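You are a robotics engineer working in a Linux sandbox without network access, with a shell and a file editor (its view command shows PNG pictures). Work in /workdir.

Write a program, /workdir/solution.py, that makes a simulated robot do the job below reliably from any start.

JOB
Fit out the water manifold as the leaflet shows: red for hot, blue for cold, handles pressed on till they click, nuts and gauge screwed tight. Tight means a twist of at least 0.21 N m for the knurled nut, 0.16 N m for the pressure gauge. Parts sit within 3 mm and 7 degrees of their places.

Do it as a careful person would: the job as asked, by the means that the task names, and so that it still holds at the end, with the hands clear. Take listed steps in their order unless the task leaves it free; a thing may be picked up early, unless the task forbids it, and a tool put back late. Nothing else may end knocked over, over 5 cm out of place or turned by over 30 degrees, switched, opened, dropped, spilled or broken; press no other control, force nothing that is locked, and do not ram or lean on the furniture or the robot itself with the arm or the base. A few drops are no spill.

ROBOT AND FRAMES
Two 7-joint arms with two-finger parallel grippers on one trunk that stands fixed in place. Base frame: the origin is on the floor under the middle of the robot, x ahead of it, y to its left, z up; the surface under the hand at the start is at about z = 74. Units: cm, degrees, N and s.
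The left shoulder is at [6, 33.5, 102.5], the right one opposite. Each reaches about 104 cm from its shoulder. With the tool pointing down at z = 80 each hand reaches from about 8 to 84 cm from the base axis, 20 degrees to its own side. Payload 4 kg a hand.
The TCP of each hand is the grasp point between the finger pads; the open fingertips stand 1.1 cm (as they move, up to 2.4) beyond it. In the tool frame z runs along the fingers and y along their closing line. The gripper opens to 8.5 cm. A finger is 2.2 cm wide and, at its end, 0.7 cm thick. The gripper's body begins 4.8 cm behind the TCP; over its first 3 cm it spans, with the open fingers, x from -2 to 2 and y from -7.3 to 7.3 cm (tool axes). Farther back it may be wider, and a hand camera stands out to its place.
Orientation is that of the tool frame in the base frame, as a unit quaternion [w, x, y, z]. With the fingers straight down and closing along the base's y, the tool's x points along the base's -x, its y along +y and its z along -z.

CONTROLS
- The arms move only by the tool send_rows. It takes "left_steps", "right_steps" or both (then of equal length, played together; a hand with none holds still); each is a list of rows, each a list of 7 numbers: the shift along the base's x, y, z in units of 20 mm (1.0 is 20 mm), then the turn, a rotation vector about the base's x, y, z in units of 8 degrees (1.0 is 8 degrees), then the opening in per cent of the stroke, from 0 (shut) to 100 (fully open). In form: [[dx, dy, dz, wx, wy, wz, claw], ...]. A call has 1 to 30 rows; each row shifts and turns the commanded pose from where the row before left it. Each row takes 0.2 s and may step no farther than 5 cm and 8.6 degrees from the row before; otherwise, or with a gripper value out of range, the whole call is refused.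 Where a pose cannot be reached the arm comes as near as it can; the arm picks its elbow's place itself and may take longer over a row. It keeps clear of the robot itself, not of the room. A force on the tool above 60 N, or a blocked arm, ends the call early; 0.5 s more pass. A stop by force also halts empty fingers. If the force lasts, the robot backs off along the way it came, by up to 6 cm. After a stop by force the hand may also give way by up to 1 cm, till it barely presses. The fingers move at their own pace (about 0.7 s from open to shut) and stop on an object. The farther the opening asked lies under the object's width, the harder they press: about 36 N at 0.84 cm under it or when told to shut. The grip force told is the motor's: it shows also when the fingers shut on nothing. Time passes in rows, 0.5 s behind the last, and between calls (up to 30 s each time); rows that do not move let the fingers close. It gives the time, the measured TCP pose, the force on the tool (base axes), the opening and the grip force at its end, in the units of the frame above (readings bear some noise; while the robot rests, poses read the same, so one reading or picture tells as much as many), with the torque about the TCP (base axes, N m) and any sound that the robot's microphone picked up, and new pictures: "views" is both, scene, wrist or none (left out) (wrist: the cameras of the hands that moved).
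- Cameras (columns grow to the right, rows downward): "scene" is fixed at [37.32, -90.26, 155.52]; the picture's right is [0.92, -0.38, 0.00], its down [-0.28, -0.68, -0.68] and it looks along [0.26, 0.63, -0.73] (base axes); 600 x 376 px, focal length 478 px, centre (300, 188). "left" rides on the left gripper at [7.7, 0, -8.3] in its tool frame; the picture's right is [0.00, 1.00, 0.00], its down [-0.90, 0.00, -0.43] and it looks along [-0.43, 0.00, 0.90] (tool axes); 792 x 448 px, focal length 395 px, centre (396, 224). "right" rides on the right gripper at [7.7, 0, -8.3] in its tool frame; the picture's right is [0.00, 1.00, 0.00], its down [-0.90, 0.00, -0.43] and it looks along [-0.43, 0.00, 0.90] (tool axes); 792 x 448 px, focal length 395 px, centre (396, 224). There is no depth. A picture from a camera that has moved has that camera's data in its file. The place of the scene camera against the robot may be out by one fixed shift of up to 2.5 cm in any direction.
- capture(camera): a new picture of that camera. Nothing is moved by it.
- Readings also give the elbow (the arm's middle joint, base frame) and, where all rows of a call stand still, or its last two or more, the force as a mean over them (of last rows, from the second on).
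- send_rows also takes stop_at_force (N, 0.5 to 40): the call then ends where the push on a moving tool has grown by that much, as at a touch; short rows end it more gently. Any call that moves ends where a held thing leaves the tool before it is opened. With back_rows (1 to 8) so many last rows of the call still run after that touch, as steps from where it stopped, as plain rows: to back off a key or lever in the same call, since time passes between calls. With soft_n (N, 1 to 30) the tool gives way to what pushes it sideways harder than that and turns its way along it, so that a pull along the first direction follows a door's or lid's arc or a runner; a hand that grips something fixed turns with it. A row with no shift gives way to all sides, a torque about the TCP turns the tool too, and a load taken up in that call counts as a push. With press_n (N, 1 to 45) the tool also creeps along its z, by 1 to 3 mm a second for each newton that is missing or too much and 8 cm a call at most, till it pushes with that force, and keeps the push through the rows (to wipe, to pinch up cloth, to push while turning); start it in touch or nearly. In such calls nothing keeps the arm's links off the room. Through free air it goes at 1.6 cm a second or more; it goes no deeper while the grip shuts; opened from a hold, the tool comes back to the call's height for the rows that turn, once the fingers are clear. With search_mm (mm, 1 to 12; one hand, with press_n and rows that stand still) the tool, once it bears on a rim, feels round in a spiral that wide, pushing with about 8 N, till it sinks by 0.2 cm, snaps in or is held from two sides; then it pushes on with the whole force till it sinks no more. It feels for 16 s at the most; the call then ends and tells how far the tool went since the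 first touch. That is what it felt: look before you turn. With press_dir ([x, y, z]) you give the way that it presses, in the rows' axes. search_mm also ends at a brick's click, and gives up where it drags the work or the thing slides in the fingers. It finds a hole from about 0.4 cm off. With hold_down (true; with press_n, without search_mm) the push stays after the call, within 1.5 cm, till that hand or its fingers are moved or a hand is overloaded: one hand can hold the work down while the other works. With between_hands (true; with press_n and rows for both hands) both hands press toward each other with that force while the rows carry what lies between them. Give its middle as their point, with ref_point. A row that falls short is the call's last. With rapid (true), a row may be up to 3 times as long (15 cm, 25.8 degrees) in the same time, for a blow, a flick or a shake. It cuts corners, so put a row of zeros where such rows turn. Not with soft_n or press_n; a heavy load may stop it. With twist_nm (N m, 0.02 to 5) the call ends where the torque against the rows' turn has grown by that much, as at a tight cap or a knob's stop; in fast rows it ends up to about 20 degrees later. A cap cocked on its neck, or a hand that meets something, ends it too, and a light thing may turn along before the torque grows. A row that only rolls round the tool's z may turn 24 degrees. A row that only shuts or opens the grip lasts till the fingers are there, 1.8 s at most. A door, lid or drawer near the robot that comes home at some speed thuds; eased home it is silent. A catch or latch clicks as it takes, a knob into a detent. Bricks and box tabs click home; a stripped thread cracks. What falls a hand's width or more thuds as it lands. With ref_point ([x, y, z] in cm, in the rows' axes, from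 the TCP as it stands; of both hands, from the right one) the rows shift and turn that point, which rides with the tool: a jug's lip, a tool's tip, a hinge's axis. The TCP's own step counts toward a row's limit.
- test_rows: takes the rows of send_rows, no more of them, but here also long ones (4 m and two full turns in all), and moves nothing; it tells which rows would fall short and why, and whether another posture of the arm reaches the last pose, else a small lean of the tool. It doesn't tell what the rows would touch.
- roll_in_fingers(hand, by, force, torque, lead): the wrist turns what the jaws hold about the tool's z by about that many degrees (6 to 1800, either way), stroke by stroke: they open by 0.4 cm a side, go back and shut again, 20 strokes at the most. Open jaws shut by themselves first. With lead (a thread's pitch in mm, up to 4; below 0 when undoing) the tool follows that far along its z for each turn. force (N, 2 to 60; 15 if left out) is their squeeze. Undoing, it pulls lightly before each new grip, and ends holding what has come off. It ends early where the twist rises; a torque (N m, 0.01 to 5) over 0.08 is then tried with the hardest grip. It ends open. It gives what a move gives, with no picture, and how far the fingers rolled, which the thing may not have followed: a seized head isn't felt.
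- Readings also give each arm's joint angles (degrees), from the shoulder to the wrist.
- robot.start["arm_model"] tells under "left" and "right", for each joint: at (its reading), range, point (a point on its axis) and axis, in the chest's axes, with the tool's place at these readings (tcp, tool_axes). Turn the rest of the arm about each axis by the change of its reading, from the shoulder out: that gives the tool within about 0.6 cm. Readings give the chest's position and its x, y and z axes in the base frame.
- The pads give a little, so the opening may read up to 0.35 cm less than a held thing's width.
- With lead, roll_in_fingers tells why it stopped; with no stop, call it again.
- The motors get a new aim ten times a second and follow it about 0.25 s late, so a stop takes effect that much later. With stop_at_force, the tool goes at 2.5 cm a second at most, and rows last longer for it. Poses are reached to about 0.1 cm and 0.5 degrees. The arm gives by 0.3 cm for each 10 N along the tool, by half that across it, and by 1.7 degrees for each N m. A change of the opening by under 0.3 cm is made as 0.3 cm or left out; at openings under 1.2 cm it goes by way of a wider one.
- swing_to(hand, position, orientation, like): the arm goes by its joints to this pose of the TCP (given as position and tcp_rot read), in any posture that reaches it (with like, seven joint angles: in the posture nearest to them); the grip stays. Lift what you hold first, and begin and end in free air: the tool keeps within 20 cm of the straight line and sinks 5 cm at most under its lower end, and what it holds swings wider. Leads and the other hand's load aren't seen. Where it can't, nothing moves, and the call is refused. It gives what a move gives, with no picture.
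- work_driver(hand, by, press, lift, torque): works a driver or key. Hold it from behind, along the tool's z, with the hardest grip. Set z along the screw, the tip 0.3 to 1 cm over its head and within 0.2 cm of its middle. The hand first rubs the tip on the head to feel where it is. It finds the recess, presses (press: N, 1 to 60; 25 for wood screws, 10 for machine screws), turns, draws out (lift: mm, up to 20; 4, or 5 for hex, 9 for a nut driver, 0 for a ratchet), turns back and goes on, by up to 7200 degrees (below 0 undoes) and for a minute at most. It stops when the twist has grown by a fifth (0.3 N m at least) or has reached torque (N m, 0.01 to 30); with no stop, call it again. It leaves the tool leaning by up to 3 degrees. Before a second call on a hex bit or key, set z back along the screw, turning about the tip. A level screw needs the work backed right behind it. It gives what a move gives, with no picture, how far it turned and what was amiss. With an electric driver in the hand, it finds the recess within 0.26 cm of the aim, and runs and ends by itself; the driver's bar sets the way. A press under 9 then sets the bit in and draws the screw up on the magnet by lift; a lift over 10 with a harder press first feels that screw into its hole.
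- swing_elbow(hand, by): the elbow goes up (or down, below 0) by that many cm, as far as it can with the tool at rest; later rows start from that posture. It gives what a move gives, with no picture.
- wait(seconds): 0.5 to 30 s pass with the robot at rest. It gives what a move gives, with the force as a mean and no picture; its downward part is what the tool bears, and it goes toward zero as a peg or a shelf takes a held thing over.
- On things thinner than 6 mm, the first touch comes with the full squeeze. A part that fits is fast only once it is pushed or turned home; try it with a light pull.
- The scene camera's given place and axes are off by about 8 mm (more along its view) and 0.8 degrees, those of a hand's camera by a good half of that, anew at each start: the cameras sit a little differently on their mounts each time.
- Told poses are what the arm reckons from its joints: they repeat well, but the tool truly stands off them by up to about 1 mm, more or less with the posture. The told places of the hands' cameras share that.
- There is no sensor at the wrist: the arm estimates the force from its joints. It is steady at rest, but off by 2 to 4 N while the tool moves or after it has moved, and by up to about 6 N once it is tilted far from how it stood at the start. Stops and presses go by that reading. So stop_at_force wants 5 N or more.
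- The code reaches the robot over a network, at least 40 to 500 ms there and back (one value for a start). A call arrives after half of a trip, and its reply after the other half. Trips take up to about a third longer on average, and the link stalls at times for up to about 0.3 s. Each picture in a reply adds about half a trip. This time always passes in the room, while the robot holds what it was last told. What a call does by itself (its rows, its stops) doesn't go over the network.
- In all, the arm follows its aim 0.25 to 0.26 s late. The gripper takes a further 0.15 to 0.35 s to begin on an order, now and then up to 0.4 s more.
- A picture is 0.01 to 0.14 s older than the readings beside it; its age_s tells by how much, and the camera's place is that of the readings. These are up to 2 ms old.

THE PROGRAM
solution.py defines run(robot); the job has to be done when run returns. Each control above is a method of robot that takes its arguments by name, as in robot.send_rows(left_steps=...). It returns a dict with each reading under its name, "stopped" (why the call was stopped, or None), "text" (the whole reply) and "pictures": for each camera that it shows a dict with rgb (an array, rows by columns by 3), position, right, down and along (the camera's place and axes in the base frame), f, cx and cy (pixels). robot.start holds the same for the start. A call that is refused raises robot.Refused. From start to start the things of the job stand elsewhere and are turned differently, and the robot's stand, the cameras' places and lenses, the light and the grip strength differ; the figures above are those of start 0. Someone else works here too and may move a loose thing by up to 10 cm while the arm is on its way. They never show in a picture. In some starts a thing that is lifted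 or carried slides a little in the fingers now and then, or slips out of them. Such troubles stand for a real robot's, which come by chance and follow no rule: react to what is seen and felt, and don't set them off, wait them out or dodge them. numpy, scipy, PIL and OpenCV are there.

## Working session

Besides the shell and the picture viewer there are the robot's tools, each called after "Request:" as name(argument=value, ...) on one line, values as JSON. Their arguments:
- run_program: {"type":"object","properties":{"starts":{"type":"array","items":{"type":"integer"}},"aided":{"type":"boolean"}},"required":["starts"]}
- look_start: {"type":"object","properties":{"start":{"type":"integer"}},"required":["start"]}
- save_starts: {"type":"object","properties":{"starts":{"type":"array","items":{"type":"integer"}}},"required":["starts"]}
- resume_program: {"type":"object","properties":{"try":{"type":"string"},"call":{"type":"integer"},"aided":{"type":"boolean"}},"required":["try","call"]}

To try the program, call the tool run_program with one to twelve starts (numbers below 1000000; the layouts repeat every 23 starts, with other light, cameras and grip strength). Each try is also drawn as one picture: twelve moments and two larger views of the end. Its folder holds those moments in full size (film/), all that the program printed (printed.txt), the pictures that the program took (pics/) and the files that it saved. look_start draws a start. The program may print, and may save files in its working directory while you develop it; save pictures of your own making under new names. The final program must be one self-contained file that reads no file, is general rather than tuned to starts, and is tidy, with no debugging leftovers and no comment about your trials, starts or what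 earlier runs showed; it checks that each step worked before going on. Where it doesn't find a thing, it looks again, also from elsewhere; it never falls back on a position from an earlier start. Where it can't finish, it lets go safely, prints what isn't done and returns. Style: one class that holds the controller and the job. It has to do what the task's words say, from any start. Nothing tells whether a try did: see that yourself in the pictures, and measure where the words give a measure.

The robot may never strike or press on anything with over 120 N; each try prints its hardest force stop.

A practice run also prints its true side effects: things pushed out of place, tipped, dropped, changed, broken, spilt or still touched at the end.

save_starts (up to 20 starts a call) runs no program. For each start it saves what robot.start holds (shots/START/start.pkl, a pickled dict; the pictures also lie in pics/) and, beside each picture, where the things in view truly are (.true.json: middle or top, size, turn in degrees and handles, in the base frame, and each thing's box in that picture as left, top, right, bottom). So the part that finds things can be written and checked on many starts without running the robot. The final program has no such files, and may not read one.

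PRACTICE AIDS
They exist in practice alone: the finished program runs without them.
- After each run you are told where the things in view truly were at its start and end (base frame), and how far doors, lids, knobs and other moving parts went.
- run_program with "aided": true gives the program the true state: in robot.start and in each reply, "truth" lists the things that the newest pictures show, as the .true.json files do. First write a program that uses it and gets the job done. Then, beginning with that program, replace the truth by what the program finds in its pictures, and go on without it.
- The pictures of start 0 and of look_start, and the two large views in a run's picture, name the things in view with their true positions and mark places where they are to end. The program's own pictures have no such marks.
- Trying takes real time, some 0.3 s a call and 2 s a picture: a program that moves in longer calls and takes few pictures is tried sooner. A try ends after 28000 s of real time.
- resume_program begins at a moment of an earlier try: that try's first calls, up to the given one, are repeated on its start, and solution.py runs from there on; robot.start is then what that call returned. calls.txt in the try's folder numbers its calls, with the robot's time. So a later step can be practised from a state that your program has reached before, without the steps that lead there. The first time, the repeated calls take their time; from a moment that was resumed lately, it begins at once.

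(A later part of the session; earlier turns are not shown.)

```bash
cd /workdir; ls; wc -l dev/main.py; sed -n 1,420p dev/main.py
```

```text
dev
pics
runs
shots
solution.py
start0
tmp
1606 dev/main.py
"""Fits out the water manifold as its leaflet shows, with the right arm and its camera.

Lengths are in cm and angles in degrees. A tool pose is a TCP position, a yaw and a pitch: the
fingers always close along a level line, and a positive pitch turns the camera underneath.
"""
from collections import Counter
from contextlib import suppress
from functools import lru_cache
from itertools import chain, islice, product, takewhile
from types import SimpleNamespace as Record

import cv2
import numpy as np
from scipy.spatial.transform import Rotation

UP = np.array([0.0, 0.0, 1.0])
TABLE = 74.0
SHOULDER = np.array([6.0, -33.5, 102.5])
UPPER_ARM, FOREARM, WRIST_TO_TCP = 42.1, 31.4, 30.95
HOME, EASY_POSTURE = np.array([45.0, -40.0, 106.0]), [-9.0, 15.0, 0.0, 90.0, 0.0, 75.0, 0.0]
CAMERA_PLACE = np.array([7.7, 0.0, -8.27])
CAMERA_AXES = np.array([[0.0, -0.9029, -0.4298], [1.0, 0.0, 0.0], [0.0, -0.4298, 0.9029]])

HIDDEN, GREEN, RED, BLUE, WARM, GREY, WHITE, DARK = range(8)

# The map of the work area.
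CELL = 0.25
MAP_X, MAP_Y = np.meshgrid(np.arange(15, 115, CELL), np.arange(-75, 45, CELL), indexing="ij")

# The manifold's frame: origin on the table between the outlets, x to the header, y along it.
BRANCHES = (10.8, 4.2, -4.2, -10.8)
BOARD_TOP, OUTLET_TOP, STEM_TOP = 1.8, 6.45, 6.87
STEM_X, PORT_X = 5.82, 10.53


def turn(axis, degrees):
    """The rotation matrix about the axis "x", "y" or "z"."""
    cos, sin = np.cos(np.radians(degrees)), np.sin(np.radians(degrees))
    return np.array({"x": [[1, 0, 0], [0, cos, -sin], [0, sin, cos]], "y": [[cos, 0, sin], [0, 1, 0], [-sin, 0, cos]],
                     "z": [[cos, -sin, 0], [sin, cos, 0], [0, 0, 1]]}[axis])


@lru_cache(maxsize=4096)
def tool_axes(yaw, pitch):
    return turn("z", yaw) @ turn("y", -pitch) @ np.diag([-1.0, 1.0, -1.0])


def wrap(degrees):
    return (degrees + 180) % 360 - 180


def azimuth(vector):
    return np.degrees(np.arctan2(vector[1], vector[0]))


def quaternion(axes):
    return np.roll(Rotation.from_matrix(axes).as_quat(), 1).tolist()


def tip_length(width):
    """How far the fingertips stand beyond the TCP at this opening."""
    return np.interp(width, [0, 2.5, 4, 5.1, 6.5, 7.5, 8.5], [2.4, 2.35, 2.22, 2.05, 1.75, 1.47, 1.1])


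def box(x0, x1, y0, y1, z0, z1):
    return np.array([(x, y, z) for x in (x0, x1) for y in (y0, y1) for z in (z0, z1)], float)


def rounded_box(x, y, z0, z1, bevel):
    return np.vstack([box(a - x, x - a, b - y, y - b, z0 + c, z1 - c) for a, b, c in bevel * (1 - np.eye(3))])


def circle(radius, z, x=0.0, y=0.0, count=32):
    angle = np.arange(count) * 2 * np.pi / count
    return np.stack([x + radius * np.cos(angle), y + radius * np.sin(angle), np.full(count, z)], 1)


def cylinder(radius, z0, z1, x=0.0, y=0.0):
    return np.vstack([circle(radius, z0, x, y), circle(radius, z1, x, y)])


def rectangle(x0, x1, y0, y1, z):
    return np.array([(x0, y0, z), (x1, y0, z), (x1, y1, z), (x0, y1, z)], float)


def finger_boxes(width):
    """Both fingers as boxes in the tool frame, from the tips back to the knuckles."""
    half, tip = width / 2, float(tip_length(width))
    boxes = []
    for side in (1, -1):
        for x, y0, y1, z0, z1 in ((1.1, half, half + 0.7, tip - 0.8, tip),
                                  (1.1, half, half + 1.35, tip - 3.8, tip - 0.8),
                                  (1.4, half + 0.3, half + 2.4, tip - 4.4, tip - 3.4),
                                  (2.0, half + 0.1, half + 1.5, -5.0, tip - 3.9),
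                                  (1.4, half + 0.5, half + 3.3, -5.0, tip - 4.3),
                                  (2.0, 0.0, 5.6 + half * 0.4, -9.5, -4.8)):
            boxes.append((-x, x, side * y0, side * y1, z0, z1))
    return boxes


def surface_points(boxes, spacing):
    points = []
    for bounds in boxes:
        ticks = [np.linspace(a, b, int(abs(b - a) / spacing) + 2) for a, b in zip(bounds[::2], bounds[1::2])]
        grid = np.stack(np.meshgrid(*ticks, indexing="ij"), 3)
        shell = np.ones(grid.shape[:3], bool)
        shell[1:-1, 1:-1, 1:-1] = False
        points.append(grid[shell])
    return np.vstack(points)


@lru_cache(maxsize=None)
def hand_points(*widths):
    """Points on the hand at these openings, in the tool frame: those of the pads, and all the rest."""
    fingers = [finger_boxes(width) for width in widths]
    pads = [bounds for boxes in fingers for bounds in boxes if bounds[1] < 1.2]
    links = [bounds for bounds in fingers[-1] if bounds[1] > 1.2]
    body = [(-3.8, 3.8, -3.8, 3.8, -18, -9.5), (-5.5, -3, -2, 2, -12.6, -8.5), (3, 10, -3, 3, -12, -8.6),
            (3.5, 8, -4.5, 4.5, -18, -13.5)]
    return surface_points(pads, 0.45), np.vstack([surface_points(links, 1.0), surface_points(body, 1.5),
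                                                  surface_points([(-4.8, 4.8, -4.8, 4.8, -37, -18)], 3.0)])


def posture(place, yaw, pitch, longest=72.6):
    """With the elbow up: the yaw as the wrist has to count it, and how strained the arm is (inf: no way)."""
    axes = tool_axes(yaw, pitch)
    span = place - WRIST_TO_TCP * axes[:, 2] - SHOULDER
    length, bearing = np.linalg.norm(span), azimuth(span)
    if not 27 < length < longest or abs(bearing) > 80:
        return yaw, np.inf
    droop = np.arccos((length ** 2 + FOREARM ** 2 - UPPER_ARM ** 2) / (2 * length * FOREARM))
    forearm = turn("z", bearing) @ turn("y", np.degrees(droop - np.arcsin(span[2] / length)))[:, 0]
    x, y, z = forearm @ axes
    bend, roll = np.degrees(np.arccos(np.clip(z, -1, 1))), np.degrees(np.arctan2(y, x))
    strain = max(0, length - 69) / 3 + max(0, bend - 95) / 15 + max(0, 30 - bend) / 10 + (roll / 120) ** 4
    yaw = 180 + bearing + roll + wrap(yaw - 180 - bearing - roll)
    return yaw, strain if 14 < bend < 114 and abs(roll) < 158 else np.inf


def manifold_solids():
    """The manifold as convex solids in its own frame, the board first."""
    solids = [box(-3.5, 13.5, -15, 15, 0, BOARD_TOP), box(9.1, 11.9, -15.9, 15.9, 2.4, 5.1),
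              cylinder(1.1, 4, OUTLET_TOP, PORT_X)]
    for y in BRANCHES:
        solids += [box(0, 10, y - 0.9, y + 0.9, 2, 4.6), box(4.5, 7.1, y - 1.2, y + 1.2, 2, 5.0),
                   cylinder(0.7, 5, STEM_TOP, STEM_X, y), cylinder(1.25, 2, OUTLET_TOP, 0, y)]
    return solids + [box(8.3, 12.7, y - 0.6, y + 0.6, 1.8, 5.7) for y in (7.5, -7.5)]


def painted_solids(side):
    """The manifold's own red or blue bits on one side: collar, supply pipe and label."""
    return [box(x0, x1, side * y0, side * y1, z0, z1) for x0, x1, y0, y1, z0, z1 in
            ((8.2, 12.8, 6.8, 8.2, 1.8, 5.8), (9.6, 11.4, 14, 16.2, 2.8, 4.8), (-3.2, -2, 6.1, 8.9, 1.8, 1.8))]


def manifold_rims():
    """The manifold's sharp level edges: first those that are easy to tell apart, then the rest."""
    bold = [rectangle(-3.5, 13.5, -15, 15, BOARD_TOP), rectangle(-3.2, -2.03, 6.14, 8.91, BOARD_TOP),
            rectangle(-3.2, -2.03, -8.91, -6.14, BOARD_TOP)]
    fine = [circle(radius, OUTLET_TOP, PORT_X) for radius in (1.05, 0.7)]
    for y in BRANCHES:
        fine += [circle(1.21, OUTLET_TOP, 0, y), circle(0.83, OUTLET_TOP, 0, y),
                 rectangle(STEM_X - 0.42, STEM_X + 0.42, y - 0.25, y + 0.25, STEM_TOP)]
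    return [(rim, 1) for rim in bold], [(rim, 1) for rim in fine]


def rings(z, *radii):
    return [(circle(radius, z), np.sign(z)) for radius in radii]


def tilts(axis, *angles):
    return [turn(axis, angle) for angle in angles]


# Each thing about its middle, z up as fitted: its convex solids, and its rims with the side that
# they face. "shade" is how far its edges are told by brightness as well as by colour, "rests" are the
# ways in which it can lie on a level top, "area" is what it covers in a picture (cm2).
SHAPES = {
    "slab": Record(solids=manifold_solids()[:1], rims=[], shade=0.0),
    "board": Record(solids=[], rims=manifold_rims()[0], shade=0.3),
    "manifold": Record(solids=[], rims=sum(manifold_rims(), []), shade=0.3),
    "handle": Record(solids=[box(-2.2, 2.2, -0.5, 0.5, 0.05, 1.25), box(-0.95, 0.95, -0.8, 0.8, -1.25, 0.05)],
                     rims=[], shade=0.05, rests=tilts("x", 103, 0, 180) + tilts("y", 37), area=(2.5, 14)),
    "gauge": Record(solids=[cylinder(2.5, 0.3, 2.3), cylinder(0.8, -0.9, 0.3), cylinder(0.62, -2.3, -0.9)],
                    rims=rings(2.3, 2.25), shade=0.3, rests=tilts("x", 0, 52, 90, 180), area=(7, 36)),
    "pipe": Record(solids=[cylinder(0.8, -3.5, 3.5)], rims=[], shade=0.05, rests=tilts("x", 0, 90), area=(1.5, 18)),
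    "ferrule": Record(solids=[cylinder(1.09, -0.5, 0.5)], rims=rings(0.5, 0.85) + rings(-0.5, 0.85),
                      shade=0.2, rests=tilts("x", 0, 90), area=(1.2, 7.5)),
    "nut": Record(solids=[cylinder(1.58, -1.2, 1.2)], rims=rings(1.2, 0.86) + rings(-1.2, 1.25),
                  shade=0.4, rests=tilts("x", 0, 90, 180), area=(3, 17)),
}
COLOURS = {"red": (RED,), "blue": (BLUE,), "brass": (WARM,), "plain": (GREY, WHITE, DARK)}
KINDS = {"red": ("handle", "pipe"), "blue": ("handle", "pipe"), "brass": ("ferrule",), "plain": ("nut", "gauge")}
RACK_FLOOR, RACK_TOP, CLUTTER_TOP = 0.6, 3.0, 6.5

# How each part is handled. "grip": the height on it that the pads take, "depth": how far the tips
# reach past that, "slant": the most that the tool may lean from its axis when it is fitted, "seat":
# its middle's height once put on, "entry": how far above that it first meets its mate, "leeway": how
# far short of its seat it is surely on, "screw": how far it then goes down its thread, "twists": the
# torque to tighten it with, and the least that will do if the pads slip at that (N m).
PARTS = {
    "handle": Record(grip=0.65, depth=0.5, slant=0, seat=7.3, entry=0.82, leeway=0.05, screw=0, twists=()),
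    "gauge": Record(grip=1.3, depth=1.0, slant=45, seat=8.2, entry=0.55, leeway=0.42, screw=0.5, twists=(0.4, 0.28)),
    "pipe": Record(grip=2.2, depth=1.2, slant=50, seat=8.2, entry=1.75, leeway=0.9, screw=0, twists=()),
    "ferrule": Record(grip=0.15, depth=0.5, slant=50, seat=7.0, entry=5.2, leeway=0.9, screw=0, twists=()),
    "nut": Record(grip=0.5, depth=0.7, slant=50, seat=7.2, entry=5.7, leeway=0.6, screw=0.5, twists=(0.45, 0.32)),
}
THREAD_PITCH = 0.165

# Scores of a find: worth a try if there is no better one, good enough, beyond doubt.
LIKELY, SURE, CERTAIN = 0.52, 0.66, 0.78

# Ever tighter ways to take a part: the room kept round the pads and round the rest of the hand,
# and how much wider than the part the fingers open.
SQUEEZES = (Record(pads=0.5, body=0.75, play=1.6, cost=0.0), Record(pads=0.25, body=0.5, play=0.9, cost=1.5),
            Record(pads=0.0, body=0.25, play=0.6, cost=5.0))
BARELY = Record(pads=0.0, body=0.0, play=0.4, cost=7.0)
PITCHES = (0, -4, -8, -12, -16, -24, -32, -39, -45, -50, -54, -58, 8, 16, 24, 32, 39, 45)


def placed(thing, points):
    """Points of a thing's own frame in the base frame."""
    return thing.centre + points @ thing.axes.T


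def corners(part):
    return placed(part, np.vstack(SHAPES[part.kind].solids))


def lean(part):
    return np.degrees(np.arccos(np.clip(part.axes[2, 2], -1, 1)))


def visible_solids(part):
    """A part's solids as they show: a handle is rounded, an upright nut mirrors the table, a pipe stands in a hole."""
    if part.kind == "handle":
        return [rounded_box(2.2, 0.5, 0.05, 1.25, 0.17), rounded_box(0.9, 0.77, -1.25, 0.1, 0.05)]
    if part.kind == "nut" and abs(part.axes[2, 2]) > 0.9:
        return [cylinder(1.48, 1.1, 1.2) * np.sign(part.axes[2, 2])]
    if part.kind == "pipe" and abs(part.axes[2, 2]) > 0.9:
        return [cylinder(0.8, -1.3, 3.5) * np.sign(part.axes[2, 2])]
    return SHAPES[part.kind].solids


def posed(part, **changes):
    return Record(**{**vars(part), **changes})


def resting(part, height):
    """The part moved up or down till it rests at this height."""
    return posed(part, centre=part.centre + UP * (height - corners(part)[:, 2].min()))


def disc(radius):
    return cv2.getStructuringElement(cv2.MORPH_ELLIPSE, (2 * round(radius / CELL) + 1,) * 2)


def widened(layer, radius):
    """A layer of the map with all that stands out on it grown by a radius."""
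    return cv2.dilate(layer.astype(np.float32), disc(radius)).astype(layer.dtype)


def opened(cells, radius):
    """Cells of the map, less those patches and strips that a disc does not fit in."""
    return cv2.morphologyEx(cells.astype(np.uint8), cv2.MORPH_OPEN, disc(radius)) > 0


def cell_of(points):
    """The map's cells under some points, as an index."""
    row = np.clip(np.round((points[..., 0] - MAP_X[0, 0]) / CELL), 0, MAP_X.shape[0] - 1)
    column = np.clip(np.round((points[..., 1] - MAP_Y[0, 0]) / CELL), 0, MAP_X.shape[1] - 1)
    return row.astype(int), column.astype(int)


def upper_hull(x, y):
    """The indices of the points that a string stretched over them touches."""
    kept = []
    for index in range(len(x)):
        while len(kept) > 1 and ((y[index] - y[kept[-2]]) * (x[kept[-1]] - x[kept[-2]])
                                 >= (y[kept[-1]] - y[kept[-2]]) * (x[index] - x[kept[-2]]) - 1e-6):
            kept.pop()
        kept.append(index)
    return np.array(kept)


def footprint(points):
    """The map's cells under a convex solid."""
    mask = np.zeros(MAP_X.shape, np.uint8)
    ManifoldFitter.paint(mask, ((points[:, :2] - [MAP_X[0, 0], MAP_Y[0, 0]]) / CELL)[:, ::-1], 1)
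    return mask > 0


class ManifoldFitter:
    """The right arm's controller and the job that it does."""

    def __init__(self, robot):
        self.robot = robot
        self.troubles = (RuntimeError, robot.Refused)
        self.reading = robot.start
        self.claw = 100.0
        self.mount = Record(place=CAMERA_PLACE.copy(), axes=CAMERA_AXES.copy())
        self.table_chroma = None
        self.manifold, self.hot_side = None, 1
        self.table = self.board = self.covered = self.rack = self.clutter = self.strangers = np.zeros(MAP_X.shape, bool)
        self.solid_heights = np.full(MAP_X.shape, TABLE, np.float32)
        self.loose, self.fitted, self.open_sites, self.misses = [], [], [], []
        self.held = None
        self.heard = ""

    # ---------------------------------------------------------------- moving

    @property
    def tcp(self):
        return np.array(self.reading["right_position"], float)

    @property
    def axes(self):
        return Rotation.from_quat(np.roll(self.reading["right_tcp_rot"], -1)).as_matrix()

    @property
    def width(self):
        return self.reading["right_grip_width"]

    @property
    def yaw(self):
        """The tool's yaw, counted through whole turns as the wrist has to."""
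        rough = 180 + azimuth(self.tcp - WRIST_TO_TCP * self.axes[:, 2] - SHOULDER) + self.reading["right_joint angles"][6]
        return rough + wrap(azimuth(self.axes[:, 1]) - 90 - rough)

    @property
    def pitch(self):
        return np.degrees(np.arctan2(-self.axes[2, 0], -self.axes[2, 2]))

    @property
    def pose(self):
        return self.tcp, self.yaw, self.pitch

    def rows_along(self, path, stride=4.5, sweep=8.0):
        """Rows that lead from where the tool stands through a list of (place, yaw, pitch)."""
        rows, place, axes, yaw, pitch = [], self.tcp, self.axes, self.yaw, self.pitch
        for goal, goal_yaw, goal_pitch in path:
            count = int(max(np.linalg.norm(goal - place) / stride,
                            np.hypot(goal_yaw - yaw, goal_pitch - pitch) / (0.9 * sweep))) + 1
            shift = (goal - place) / count
            for share in np.arange(1, count + 1) / count:
                following = tool_axes(yaw + share * (goal_yaw - yaw), pitch + share * (goal_pitch - pitch))
                swing = Rotation.from_matrix(following @ axes.T).as_rotvec(degrees=True)
                pieces = int(np.linalg.norm(swing) / sweep) + 1
                rows += [[*(shift / pieces / 2).tolist(), *(swing / pieces / 8).tolist(), self.claw]] * pieces
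                axes = following
            place, yaw, pitch = goal, goal_yaw, goal_pitch
        return rows

    def still(self, count):
        return [[0.0] * 6 + [self.claw]] * count

    def play(self, rows, views="none", **options):
        """Sends rows; returns why they were stopped, or None."""
        for first in range(0, len(rows), 30):
            self.reading = self.robot.send_rows(right_steps=rows[first:first + 30],
                                                views=views if first + 30 >= len(rows) else "none", **options)
            self.heard += str(self.reading.get("heard", ""))
            if self.held and ("left the tool" in str(self.reading["stopped"]) or self.width < 0.4):
                self.held = None
                raise RuntimeError("the part slipped out of the fingers")
            if any("out of reach" in key for key in self.reading):
                return "out of reach"
            if self.reading["stopped"]:
                return self.reading["stopped"]
        return None

    def move(self, path, stride=4.5, **options):
        """A move through free air; raises if it doesn't get through."""
        stopped = self.play(self.rows_along(path, stride), **options)
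        if stopped:
            raise RuntimeError(stopped)

    def settle_at(self, pose, tolerance=0.05):
        """Comes to rest exactly at a pose nearby."""
        for _ in range(3):
            stopped = self.play(self.rows_along([pose], 2.5) + self.still(2))
            if stopped:
                raise RuntimeError(stopped)
            if np.linalg.norm(self.tcp - pose[0]) < tolerance:
                break

    def lower(self, pose, force, stride=0.3):
        """Goes down to a pose; returns whether it touched something on the way."""
        stopped = self.play(self.rows_along([pose], stride), stop_at_force=force)
        if stopped == "out of reach":
            raise RuntimeError(stopped)
        return bool(stopped)

    def press(self, force, **options):
        """Pushes straight down, then eases off."""
        self.play(self.still(6), press_n=force, press_dir=[0, 0, -1], **options)
        self.play(self.still(4), press_n=4, press_dir=[0, 0, -1])

    def rise_to(self, height):
        """Goes straight up, as far as the arm can."""
        if self.tcp[2] < height:
            self.play(self.rows_along([(np.r_[self.tcp[:2], height], self.yaw, self.pitch)], 2.5))

    def set_opening(self, width):
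        self.claw = float(np.clip(width / 0.0852, 0, 100))
        self.play(self.still(1))

    def route(self, goal, width=None):
        """A path from here to just over a goal that keeps the hand and its load over everything."""
        points = np.vstack(hand_points(round(self.width, 1), round(self.width if width is None else width, 1)))
        if self.held:
            points = np.vstack([points[::2], corners(self.held)])
        heights = widened(self.heights(), 1.0)
        start = self.pose
        middle = (start[0] + goal[0]) / 2 - SHOULDER
        middle[:2] *= np.clip(np.linalg.norm(middle[:2]), 42, 52) / np.linalg.norm(middle[:2])
        middle += SHOULDER
        best = (np.inf, None)
        for detour, vias in enumerate(([], [(goal[0], *start[1:])], [(start[0], *goal[1:])],
                                       [(middle, *start[1:]), (middle, *goal[1:])],
```

```bash
cd /workdir; sed -n 420,820p dev/main.py
```

```text
                                       [(middle, *start[1:]), (middle, *goal[1:])],
                                       [(middle, start[1], 0.0), (middle, goal[1], 0.0)])):
            stations = np.array([np.r_[place, yaw, pitch] for place, yaw, pitch in (start, *vias, goal)])
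            steps = np.diff(stations, axis=0)
            ends = np.r_[0, np.cumsum(np.hypot(np.linalg.norm(steps[:, :2], axis=1),
                                               np.linalg.norm(steps[:, 3:], axis=1) / 3) + 0.01)]
            along = np.union1d(np.arange(0, ends[-1], 1.0), ends)
            poses = np.stack([np.interp(along, ends, column) for column in stations.T], 1)
            for pose in poses:
                spread = points @ tool_axes(*pose[3:]).T
                pose[2] = (heights[cell_of(pose[:3] + spread)] - spread[:, 2]).max() + 1.2
            poses[0, 2], poses[-1, 2] = max(poses[0, 2], start[0][2]), max(poses[-1, 2], goal[0][2])
            kept = upper_hull(along, poses[:, 2])
            poses[:, 2] = np.interp(along, along[kept], poses[kept, 2])
            strains = [posture(pose[:3], *pose[3:], longest=73.4)[1] for pose in poses[::2]]
            cost = 100 * np.isinf(strains).sum() + detour + poses[:, 2].max() / 4
            if cost < best[0]:
                kept = np.union1d(kept, np.searchsorted(along, ends))
                best = (cost, [(pose[:3], *pose[3:]) for pose in poses[kept]])
            if best[0] < detour + 1 + (TABLE + 16) / 4:
                break
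        return best[1]

    def travel(self, goal, width=None, **options):
        """Rises, then goes to just over a goal, with the fingers opening to a width on the way."""
        for afresh in (False, True):
            path = self.route(goal, width)
            if path[0][0][2] > self.tcp[2] + 0.3:
                self.rise_to(path[0][0][2])
            joints = self.reading["right_joint angles"]
            twisted = not self.held and (joints[5] < 0 or abs(joints[4]) > 100)
            if afresh or twisted or abs(joints[0]) > 100 or self.tcp[2] < path[0][0][2] - 0.5:
                self.take_easy_posture()
                path = self.route(goal, width)
            elif abs(joints[2]) > 25:
                self.reading = self.robot.swing_elbow(hand="right", by=30)
            if width is not None:
                self.claw = float(np.clip(width / 0.0852, 0, 100))
            stopped = self.play(self.rows_along(path[1:]) + self.still(2), **options)
            if stopped != "out of reach":
                break
        if stopped:
            raise RuntimeError(stopped)

    def take_easy_posture(self):
        """Swings the arm, high over the table, to where its elbow is up and its wrist is not twisted."""
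        self.rise_to(TABLE + 26)
        for _ in range(6):
            if self.tcp[2] < TABLE + 20:
                self.play(self.rows_along([(self.tcp + 0.15 * (HOME - self.tcp) + 3 * UP, self.yaw, 0.7 * self.pitch)], 2.5))
        self.reading = self.robot.swing_to(hand="right", position=HOME.tolist(),
                                           orientation=quaternion(tool_axes(180, 0)), like=EASY_POSTURE)

    def park_left_arm(self):
        self.reading = self.robot.swing_to(hand="left", position=[32.0, 55.0, 108.0],
                                           orientation=quaternion(tool_axes(0, 0)))

    # ---------------------------------------------------------------- pictures

    def look(self, path=()):
        """Goes along a path, lets the arm settle and takes a picture."""
        self.play(self.rows_along(path) + self.still(2), views="wrist")
        return self.view()

    def view(self):
        """The hand camera's picture of the newest reply, or a fresh one."""
        pictures = self.reading.get("pictures") or self.robot.capture(camera="right")["pictures"]
        return self.make_view(pictures["right"], self.tcp, self.width)

    def make_view(self, picture, tcp, width):
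        told = np.stack([picture["right"], picture["down"], picture["along"]], 1)
        view = Record(tcp=tcp, tool=told @ CAMERA_AXES.T, focal=picture["f"], colours=None, masks={},
                      middle=np.array([picture["cx"], picture["cy"]], float),
                      tone=np.log(cv2.GaussianBlur(picture["rgb"].astype(np.float32), (0, 0), 0.7) + 15))
        view.open = np.ones(view.tone.shape[:2], np.uint8)
        for bounds in finger_boxes(width):
            self.paint(view.open, self.project(view, tcp + box(*bounds) @ view.tool.T), 0)
        view.open = cv2.erode(view.open, np.ones((7, 7), np.uint8), borderValue=0)
        return view

    def camera(self, view):
        return view.tcp + view.tool @ self.mount.place, view.tool @ self.mount.axes

    def project(self, view, points):
        eye, axes = self.camera(view)
        seen = (points - eye) @ axes
        return view.middle + view.focal * seen[..., :2] / np.maximum(seen[..., 2:], 0.5)

    @staticmethod
    def paint(image, pixels, value):
        """Fills the convex hull of some pixels."""
        corners = np.round(np.clip(pixels, -1e5, 1e5) * 16).astype(np.int32)
        cv2.fillConvexPoly(image, cv2.convexHull(corners), value, shift=4)

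    @staticmethod
    def sample(image, pixels):
        """The image's values at these pixels, 0 outside it."""
        u, v = np.round(pixels[..., 0]).astype(int), np.round(pixels[..., 1]).astype(int)
        inside = (u >= 0) & (u < image.shape[1]) & (v >= 0) & (v < image.shape[0])
        return image[v * inside, u * inside] * inside

    @staticmethod
    def chroma(view):
        tone = cv2.GaussianBlur(view.tone, (0, 0), 0.8)
        return tone[..., 0] - tone[..., 1], tone[..., 2] - tone[..., 1], tone.mean(2)

    def learn_table_colour(self, views):
        """The table's green is the commonest greenish chroma; all colours are judged against it."""
        counts = 0
        for view in views:
            red, blue, _ = self.chroma(view)
            greenish = (view.open > 0) & (red + blue < -0.12)
            counts = counts + np.histogram2d(red[greenish], blue[greenish], 100, [[-0.5, 0.5], [-0.8, 0.2]])[0]
        peak = np.unravel_index(cv2.GaussianBlur(counts, (0, 0), 1.5).argmax(), counts.shape)
        self.table_chroma = np.array([-0.495, -0.795]) + 0.01 * np.array(peak)

    def colours(self, view):
        """Sorts a picture's pixels into colour classes."""
        if view.colours is None:
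            red, blue, light = self.chroma(view)
            table, level = self.table_chroma, np.median(light)
            for span in (0.09, 0.05, 0.04):
                near = (np.hypot(red - table[0], blue - table[1]) < span) & (view.open > 0)
                if near.mean() > 0.03:
                    table, level = (np.median(red[near]), np.median(blue[near])), np.median(light[near])
            red, blue, light = red - table[0], blue - table[1], light - level
            view.light, view.golden = light, blue < -0.32
            view.colours = np.select(
                [view.open == 0,
                 (red > 0.42) & (blue > -0.12 - 0.1 * red),
                 (blue - red > 0.25) & (blue > 0.24),
                 (red - blue > 0.22) & (red > 0.12),
                 (np.abs(red - 0.01) < 0.075) & (np.abs(blue - 0.01) < 0.075) & (light < 0.35) & (light > -0.85),
                 light < -0.45,
                 light > 0.22],
                [HIDDEN, RED, BLUE, WARM, GREEN, DARK, WHITE], GREY).astype(np.uint8)
        return view.colours

    def plan_view(self, views, height):
        """For each colour class, in how many pictures each cell of the map shows it at this height."""
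        cells = np.stack([MAP_X, MAP_Y, np.full(MAP_X.shape, TABLE + height)], 2)
        seen = np.stack([self.sample(self.colours(view), self.project(view, cells)) for view in views])
        return np.stack([(seen == colour).sum(0) for colour in range(8)]).astype(np.float32)

    # ---------------------------------------------------------------- fitting shapes to pictures

    def outline(self, view, thing):
        """Points along a thing's edges that the picture should show, with their pixels and normals."""
        shape, eye = SHAPES[thing.kind], self.camera(view)[0]
        loops, hulls = [], []
        for solid in visible_solids(thing):
            points = placed(thing, solid)
            pixels = self.project(view, points).astype(np.float32)
            order = cv2.convexHull(pixels, returnPoints=False).ravel()
            loops.append(points[order])
            hulls.append(pixels[order])
        for rim, side in shape.rims:
            points = placed(thing, rim)
            sight = eye - points.mean(0)
            if side * sight @ thing.axes[:, 2] > 0.25 * np.linalg.norm(sight):
                loops.append(points)
        found = []
        for index, loop in enumerate(loops):
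            loop = np.vstack([loop, loop[:1]])
            steps = np.diff(self.project(view, loop), axis=0)
            lengths = np.linalg.norm(steps, axis=1) + 1e-9
            ends = np.cumsum(lengths)
            count = int(np.clip(ends[-1] / 3, 10, 60 if len(loop) > 5 else 160))
            along = (np.arange(count) + 0.5) / count * ends[-1]
            edge = np.searchsorted(ends, along)
            points = loop[edge + 1] + ((ends[edge] - along) / lengths[edge])[:, None] * (loop[edge] - loop[edge + 1])
            pixels = self.project(view, points)
            shown = self.sample(view.open, pixels) > 0
            if getattr(thing, "level", False):
                shown &= self.in_sight(points, eye)
            for other, hull in enumerate(hulls):
                if other != index and index < len(hulls):
                    shown &= [cv2.pointPolygonTest(hull, tuple(pixel), True) < -1 for pixel in pixels]
            normals = steps[edge][:, ::-1] * [1, -1] / lengths[edge, None]
            found.append(np.hstack([points, pixels, normals])[shown])
        found = np.vstack(found)
        return found[:, :3], found[:, 3:5], found[:, 5:]

    def in_sight(self, points, eye, heights=None):
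        """Which of some points nothing on a height map, else no fixed thing, hides from an eye."""
        ways = (eye - points) / np.linalg.norm(eye - points, axis=1, keepdims=True)
        sight = points[:, None] + np.r_[0.75:10:0.5, 10:30:2][:, None] * ways[:, None]
        return (sight[..., 2] > (self.solid_heights if heights is None else heights)[cell_of(sight)]).all(1)

    @staticmethod
    def nearest_edges(view, pixels, normals, reach, shade):
        """How far along each normal the clearest edge within reach lies, and how clear it is."""
        step = max(0.25, reach / 24)
        span = int(np.ceil(0.5 / step))
        count = int(reach / step) + 2 + span
        line = np.arange(-count, count + 1) * step
        spots = (pixels[:, None] + line[None, :, None] * normals[:, None]).astype(np.float32)
        tones = cv2.remap(view.tone, spots[..., 0], spots[..., 1], cv2.INTER_CUBIC, borderMode=cv2.BORDER_REPLICATE)
        slope = (tones[:, 2 * span:] - tones[:, :-2 * span]) / (2 * span * step)
        grey = slope.mean(2, keepdims=True)
        contrast = np.sqrt(((slope - grey) ** 2).sum(2) + (shade * grey[..., 0]) ** 2)
        line = line[span:-span]
        peaks = (contrast[:, 1:-1] >= contrast[:, :-2]) & (contrast[:, 1:-1] > contrast[:, 2:])
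        best = (peaks * contrast[:, 1:-1] * np.exp(-0.5 * (line[1:-1] / reach) ** 2)).argmax(1)
        each = np.arange(len(best))
        before, at, after = (contrast[each, best + k] for k in range(3))
        offsets = line[best + 1] + step * np.clip(0.5 * (before - after) / (before - 2 * at + after - 1e-9), -1, 1)
        return offsets, at * peaks[each, best]

    def fit(self, thing, views, spread, reaches, frame=None, calibrate=False):
        """Moves a thing till its edges lie on those in the pictures.

        spread: how far it may be off, in cm along and degrees about the frame's axes (else the base's).
        reaches: how far from its edges to look, in cm, round by round. With calibrate, the camera's
        seat on the hand is corrected too.
        """
        frame = np.eye(3) if frame is None else frame
        spread = np.r_[spread[:3], np.radians(spread[3:]), [0.4] * 3, [0.008] * 3][:12 if calibrate else 6]
        moved = np.zeros(len(spread))
        for reach in reaches:
            matrix, vector = np.diag(spread ** -2), -moved / spread ** 2
            for view in views:
                points, pixels, normals = self.outline(view, thing)
                if len(points) < 6:
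                    continue
                eye, axes = self.camera(view)
                seen = (points - eye) @ axes
                pixel_reach = max(1.5, reach * view.focal / np.median(seen[:, 2]))
                offsets, contrast = self.nearest_edges(view, pixels, normals, pixel_reach, SHAPES[thing.kind].shade)
                pull = np.c_[normals, -(normals * seen[:, :2]).sum(1) / seen[:, 2]] * view.focal / seen[:, 2:]
                outward = pull @ axes.T
                slopes = np.hstack([outward @ frame, np.cross(points - thing.centre, outward) @ frame,
                                    -outward @ view.tool, -np.cross(seen, pull)])[:, :len(spread)]
                weights = np.clip(contrast / 0.03, 0, 1) / (1 + (offsets / (0.4 * pixel_reach)) ** 2)
                matrix += slopes.T @ (slopes * weights[:, None])
                vector += slopes.T @ (offsets * weights)
            step = np.linalg.solve(matrix, vector)
            moved += step
            thing.centre = thing.centre + frame @ step[:3]
            thing.axes = Rotation.from_rotvec(frame @ step[3:6]).as_matrix() @ thing.axes
            if calibrate:
                self.mount.place = self.mount.place + step[6:9]
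                self.mount.axes = self.mount.axes @ Rotation.from_rotvec(step[9:]).as_matrix()
        return thing

    def edge_support(self, thing, view):
        """The share of a thing's edges that the picture bears out."""
        points, pixels, normals = self.outline(view, thing)
        if len(points) < 6:
            return 0.0
        slack = max(1.2, 0.07 * view.focal / np.linalg.norm(thing.centre - self.camera(view)[0]))
        offsets, contrast = self.nearest_edges(view, pixels, normals, 2.5 * slack, SHAPES[thing.kind].shade)
        return np.mean((np.abs(offsets) < slack) * np.clip(contrast / 0.025 - 0.6, 0, 1))

    # ---------------------------------------------------------------- finding parts

    def ray(self, view, pixels, height):
        """Where the lines of sight through these pixels come to a height."""
        eye, axes = self.camera(view)
        rays = np.c_[(pixels - view.middle) / view.focal, np.ones(len(pixels))] @ axes.T
        return eye + rays * (height - eye[2]) / np.minimum(rays[:, 2:], -0.05)

    def silhouette(self, view, solids):
        """The pixels on and just round some convex solids."""
        image = np.zeros_like(view.open)
        for solid in solids:
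            self.paint(image, self.project(view, solid), 1)
        return cv2.dilate(image, np.ones((5, 5), np.uint8)) > 0

    def mask(self, view, colour):
        """The pixels of a colour, small holes filled, less the manifold's own and the fitted parts'."""
        if colour not in view.masks:
            mask = np.isin(self.colours(view), COLOURS[colour]).astype(np.uint8)
            board, *brass = manifold_solids()
            own = {"brass": brass, "red": painted_solids(self.hot_side), "blue": painted_solids(-self.hot_side)}
            mask[self.silhouette(view, [placed(self.manifold, solid) for solid in own.get(colour, [])]
                                 + [corners(part) for part in self.fitted])] = 0
            if colour == "brass":
                mask[self.silhouette(view, [placed(self.manifold, board)]) & ~view.golden] = 0
            mask = cv2.morphologyEx(mask, cv2.MORPH_OPEN, np.ones((1, 1) if colour == "brass" else (3, 3), np.uint8))
            mask = cv2.morphologyEx(mask, cv2.MORPH_CLOSE, np.ones((3, 3), np.uint8))
            contours = cv2.findContours(mask, cv2.RETR_LIST, cv2.CHAIN_APPROX_NONE)[0]
            small = [contour for contour in contours if cv2.contourArea(contour) < 0.02 * mask.size]
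            for contour in small:
                cv2.drawContours(mask, [contour], 0, 1, -1)
            view.masks[colour] = mask
        return view.masks[colour]

    def blobs(self, view, colour):
        """Patches of a colour on the table that may be parts."""
        eye = self.camera(view)[0]
        count, labels, stats, middles = cv2.connectedComponentsWithStats(self.mask(view, colour))
        for label in np.flatnonzero(stats[1:, cv2.CC_STAT_AREA] > 60) + 1:
            spot = self.ray(view, middles[label][None], TABLE + 1.5)[0]
            distance, depth = np.linalg.norm(spot - eye), (spot - eye) @ self.camera(view)[1][:, 2]
            area = stats[label, cv2.CC_STAT_AREA] * (depth / view.focal) ** 2 * depth / distance
            kinds = [kind for kind in KINDS[colour] if SHAPES[kind].area[0] < area < SHAPES[kind].area[1]]
            if kinds and self.table[cell_of(spot)] and distance < 55:
                pixels = np.argwhere(labels == label)[:, ::-1]
                cut = (cv2.dilate((labels == label).astype(np.uint8), np.ones((5, 5))) > view.open).any()
                yield Record(view=view, colour=colour, kinds=kinds, pixels=pixels[::len(pixels) // 60 + 1],
                             rank=distance ** 2 / (eye[2] - TABLE) + 30 * cut)

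    def views_of(self, point, views, most=4):
        """The best pictures of a point: near, steep and with nothing fixed in the way."""
        ranked = []
        for index, view in enumerate(views):
            eye = self.camera(view)[0]
            distance = np.linalg.norm(eye - point)
            around = point + np.vstack([circle(1.0, 0, count=8), 0.5 * UP])
            seen = self.in_sight(around, eye)
            if seen.sum() > 2 and self.sample(view.open, self.project(view, around)).all():
                ranked.append((distance ** 2 / (eye[2] - point[2]) * (4 - 3 * seen.mean()), index))
        return [views[index] for _, index in sorted(ranked)[:most]]

    def overlap(self, part, view):
        """How well a part's silhouette and the patch of its colour cover each other."""
        eye = self.camera(view)[0]
        scale = view.focal / np.linalg.norm(part.centre - eye)
        solids = [self.project(view, placed(part, solid)) for solid in visible_solids(part)]
        low = np.maximum(np.vstack(solids).min(0) - 0.6 * scale, 0).astype(int)
        high = np.maximum(np.vstack(solids).max(0) + 0.6 * scale, 0).astype(int)
        window = np.s_[low[1]:high[1], low[0]:high[0]]
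        seen = self.mask(view, part.colour)[window]
        if seen.size == 0:
            return 0.0
        if part.kind == "gauge":
            seen = seen | self.mask(view, "brass")[window]
        drawn = np.zeros_like(seen)
        for pixels in solids:
            self.paint(drawn, pixels - low, 1)
        near = cv2.dilate(drawn, np.ones((int(1.2 * scale) | 1,) * 2, np.uint8))
        return (drawn & seen).sum() / max((drawn & view.open[window] | seen & near).sum(), 1)

    def judge(self, part, views):
        """Scores a part's pose from 0 to 1 by the pictures that agree with it best."""
        marks = sorted((0.5 * self.edge_support(part, view) + 0.5 * self.overlap(part, view) for view in views), reverse=True)
        buried = part.level and self.solid_heights[cell_of(part.centre)] > part.centre[2] + 0.5
        part.score = float(np.average(marks[:3], weights=(3, 2, 1)[:len(marks)])) if marks and not buried else 0.0
        return part

    def likeness(self, part, views):
        """How far a would-be gauge shows its white face or brass stem, and a would-be nut its bright steel."""
        if part.kind not in ("gauge", "nut"):
            return 1.0
        shares = []
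        for view in views:
            colours, sight = self.colours(view), self.camera(view)[0] - part.centre
            facing = sight @ part.axes[:, 2] / np.linalg.norm(sight)
            if part.kind == "nut":
                image, points = view.light > -0.2, circle(1.3, 1.2 * np.sign(facing) if abs(facing) > 0.5 else 0)
            elif facing > 0.5:
                image, points = view.light > 0.4, circle(1.6, 2.3)
            else:
                image, points = colours == WARM, circle(0.3, -1.7)
            shares.append(self.sample(image, self.project(view, placed(part, points))).mean())
        return min(1.0, 0.3 + np.mean(sorted(shares)[-2:])) * (1.08 if part.kind == "gauge" else 1.0)

    def explain(self, blob, pictures):
        """The part, and the pose of it, that best accounts for a blob in all the pictures."""
        heights = TABLE + np.arange(0.5, 9, 0.25)
        middle = blob.pixels.mean(0)[None]
        others = [view for view in self.views_of(self.ray(blob.view, middle, TABLE + 3)[0], pictures, 6)
                  if view is not blob.view]
        agreement = [sum(self.sample(self.mask(view, blob.colour),
                                     self.project(view, self.ray(blob.view, blob.pixels, height))).mean()
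                         for view in others) - 0.01 * height for height in heights]
        centre = self.ray(blob.view, middle, heights[np.argmax(np.convolve(agreement - np.min(agreement),
                                                                           [1, 2, 3, 2, 1], "same"))])[0]

        def witnesses(point):
            return [blob.view] + [view for view in self.views_of(point, pictures) if view is not blob.view][:3]

        def guesses(kind, tilt, floor=None):
            """The two likeliest poses with this tilt that differ clearly, and how well they cover the blob."""
            poses = []
            for yaw in range(0, 360 if abs(tilt[2, 2]) < 0.99 else 180 if kind == "handle" else 1, 15):
                part = Record(kind=kind, colour=blob.colour, centre=centre, axes=turn("z", yaw) @ tilt,
                              level=floor is not None)
                if part.level:
                    part = resting(part, floor)
                    bulk = placed(part, visible_solids(part)[0].mean(0) * (0.3 if kind == "handle" else 1))
                    part.centre = part.centre + self.ray(blob.view, middle, bulk[2])[0] - bulk
                poses.append((np.mean([self.overlap(part, view) for view in views[:3]]), yaw, part))
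            best = max(poses)
            others = [pose for pose in poses if abs(wrap(pose[1] - best[1])) > 100 and pose[0] > 0.8 * best[0]]
            return [pose[::2] for pose in [best, *sorted(others)[-1:]] if pose[0] > 0.25]

        def scored(part, handicap):
            seen = witnesses(part.centre + 0.5 * UP)
            part.score = self.judge(part, seen).score * self.likeness(part, seen) - handicap
            return part

        found, views = [], witnesses(centre)
        floor = TABLE + (BOARD_TOP if self.board[cell_of(centre)] else 0)
        racked = self.rack[cell_of(centre)] or not self.rack.any()
        for kind in blob.kinds:
            for order, tilt in enumerate(SHAPES[kind].rests):
                for _, part in guesses(kind, tilt, floor + RACK_FLOOR * (kind == "pipe" and order == 0 and racked)):
                    self.fit(part, views, (0.5, 0.5, 1e-3, 1e-3, 1e-3, 10), (0.6, 0.4, 0.3, 0.2, 0.12, 0.1))
                    found.append(scored(part, 0.04 * (order > 0)))
```

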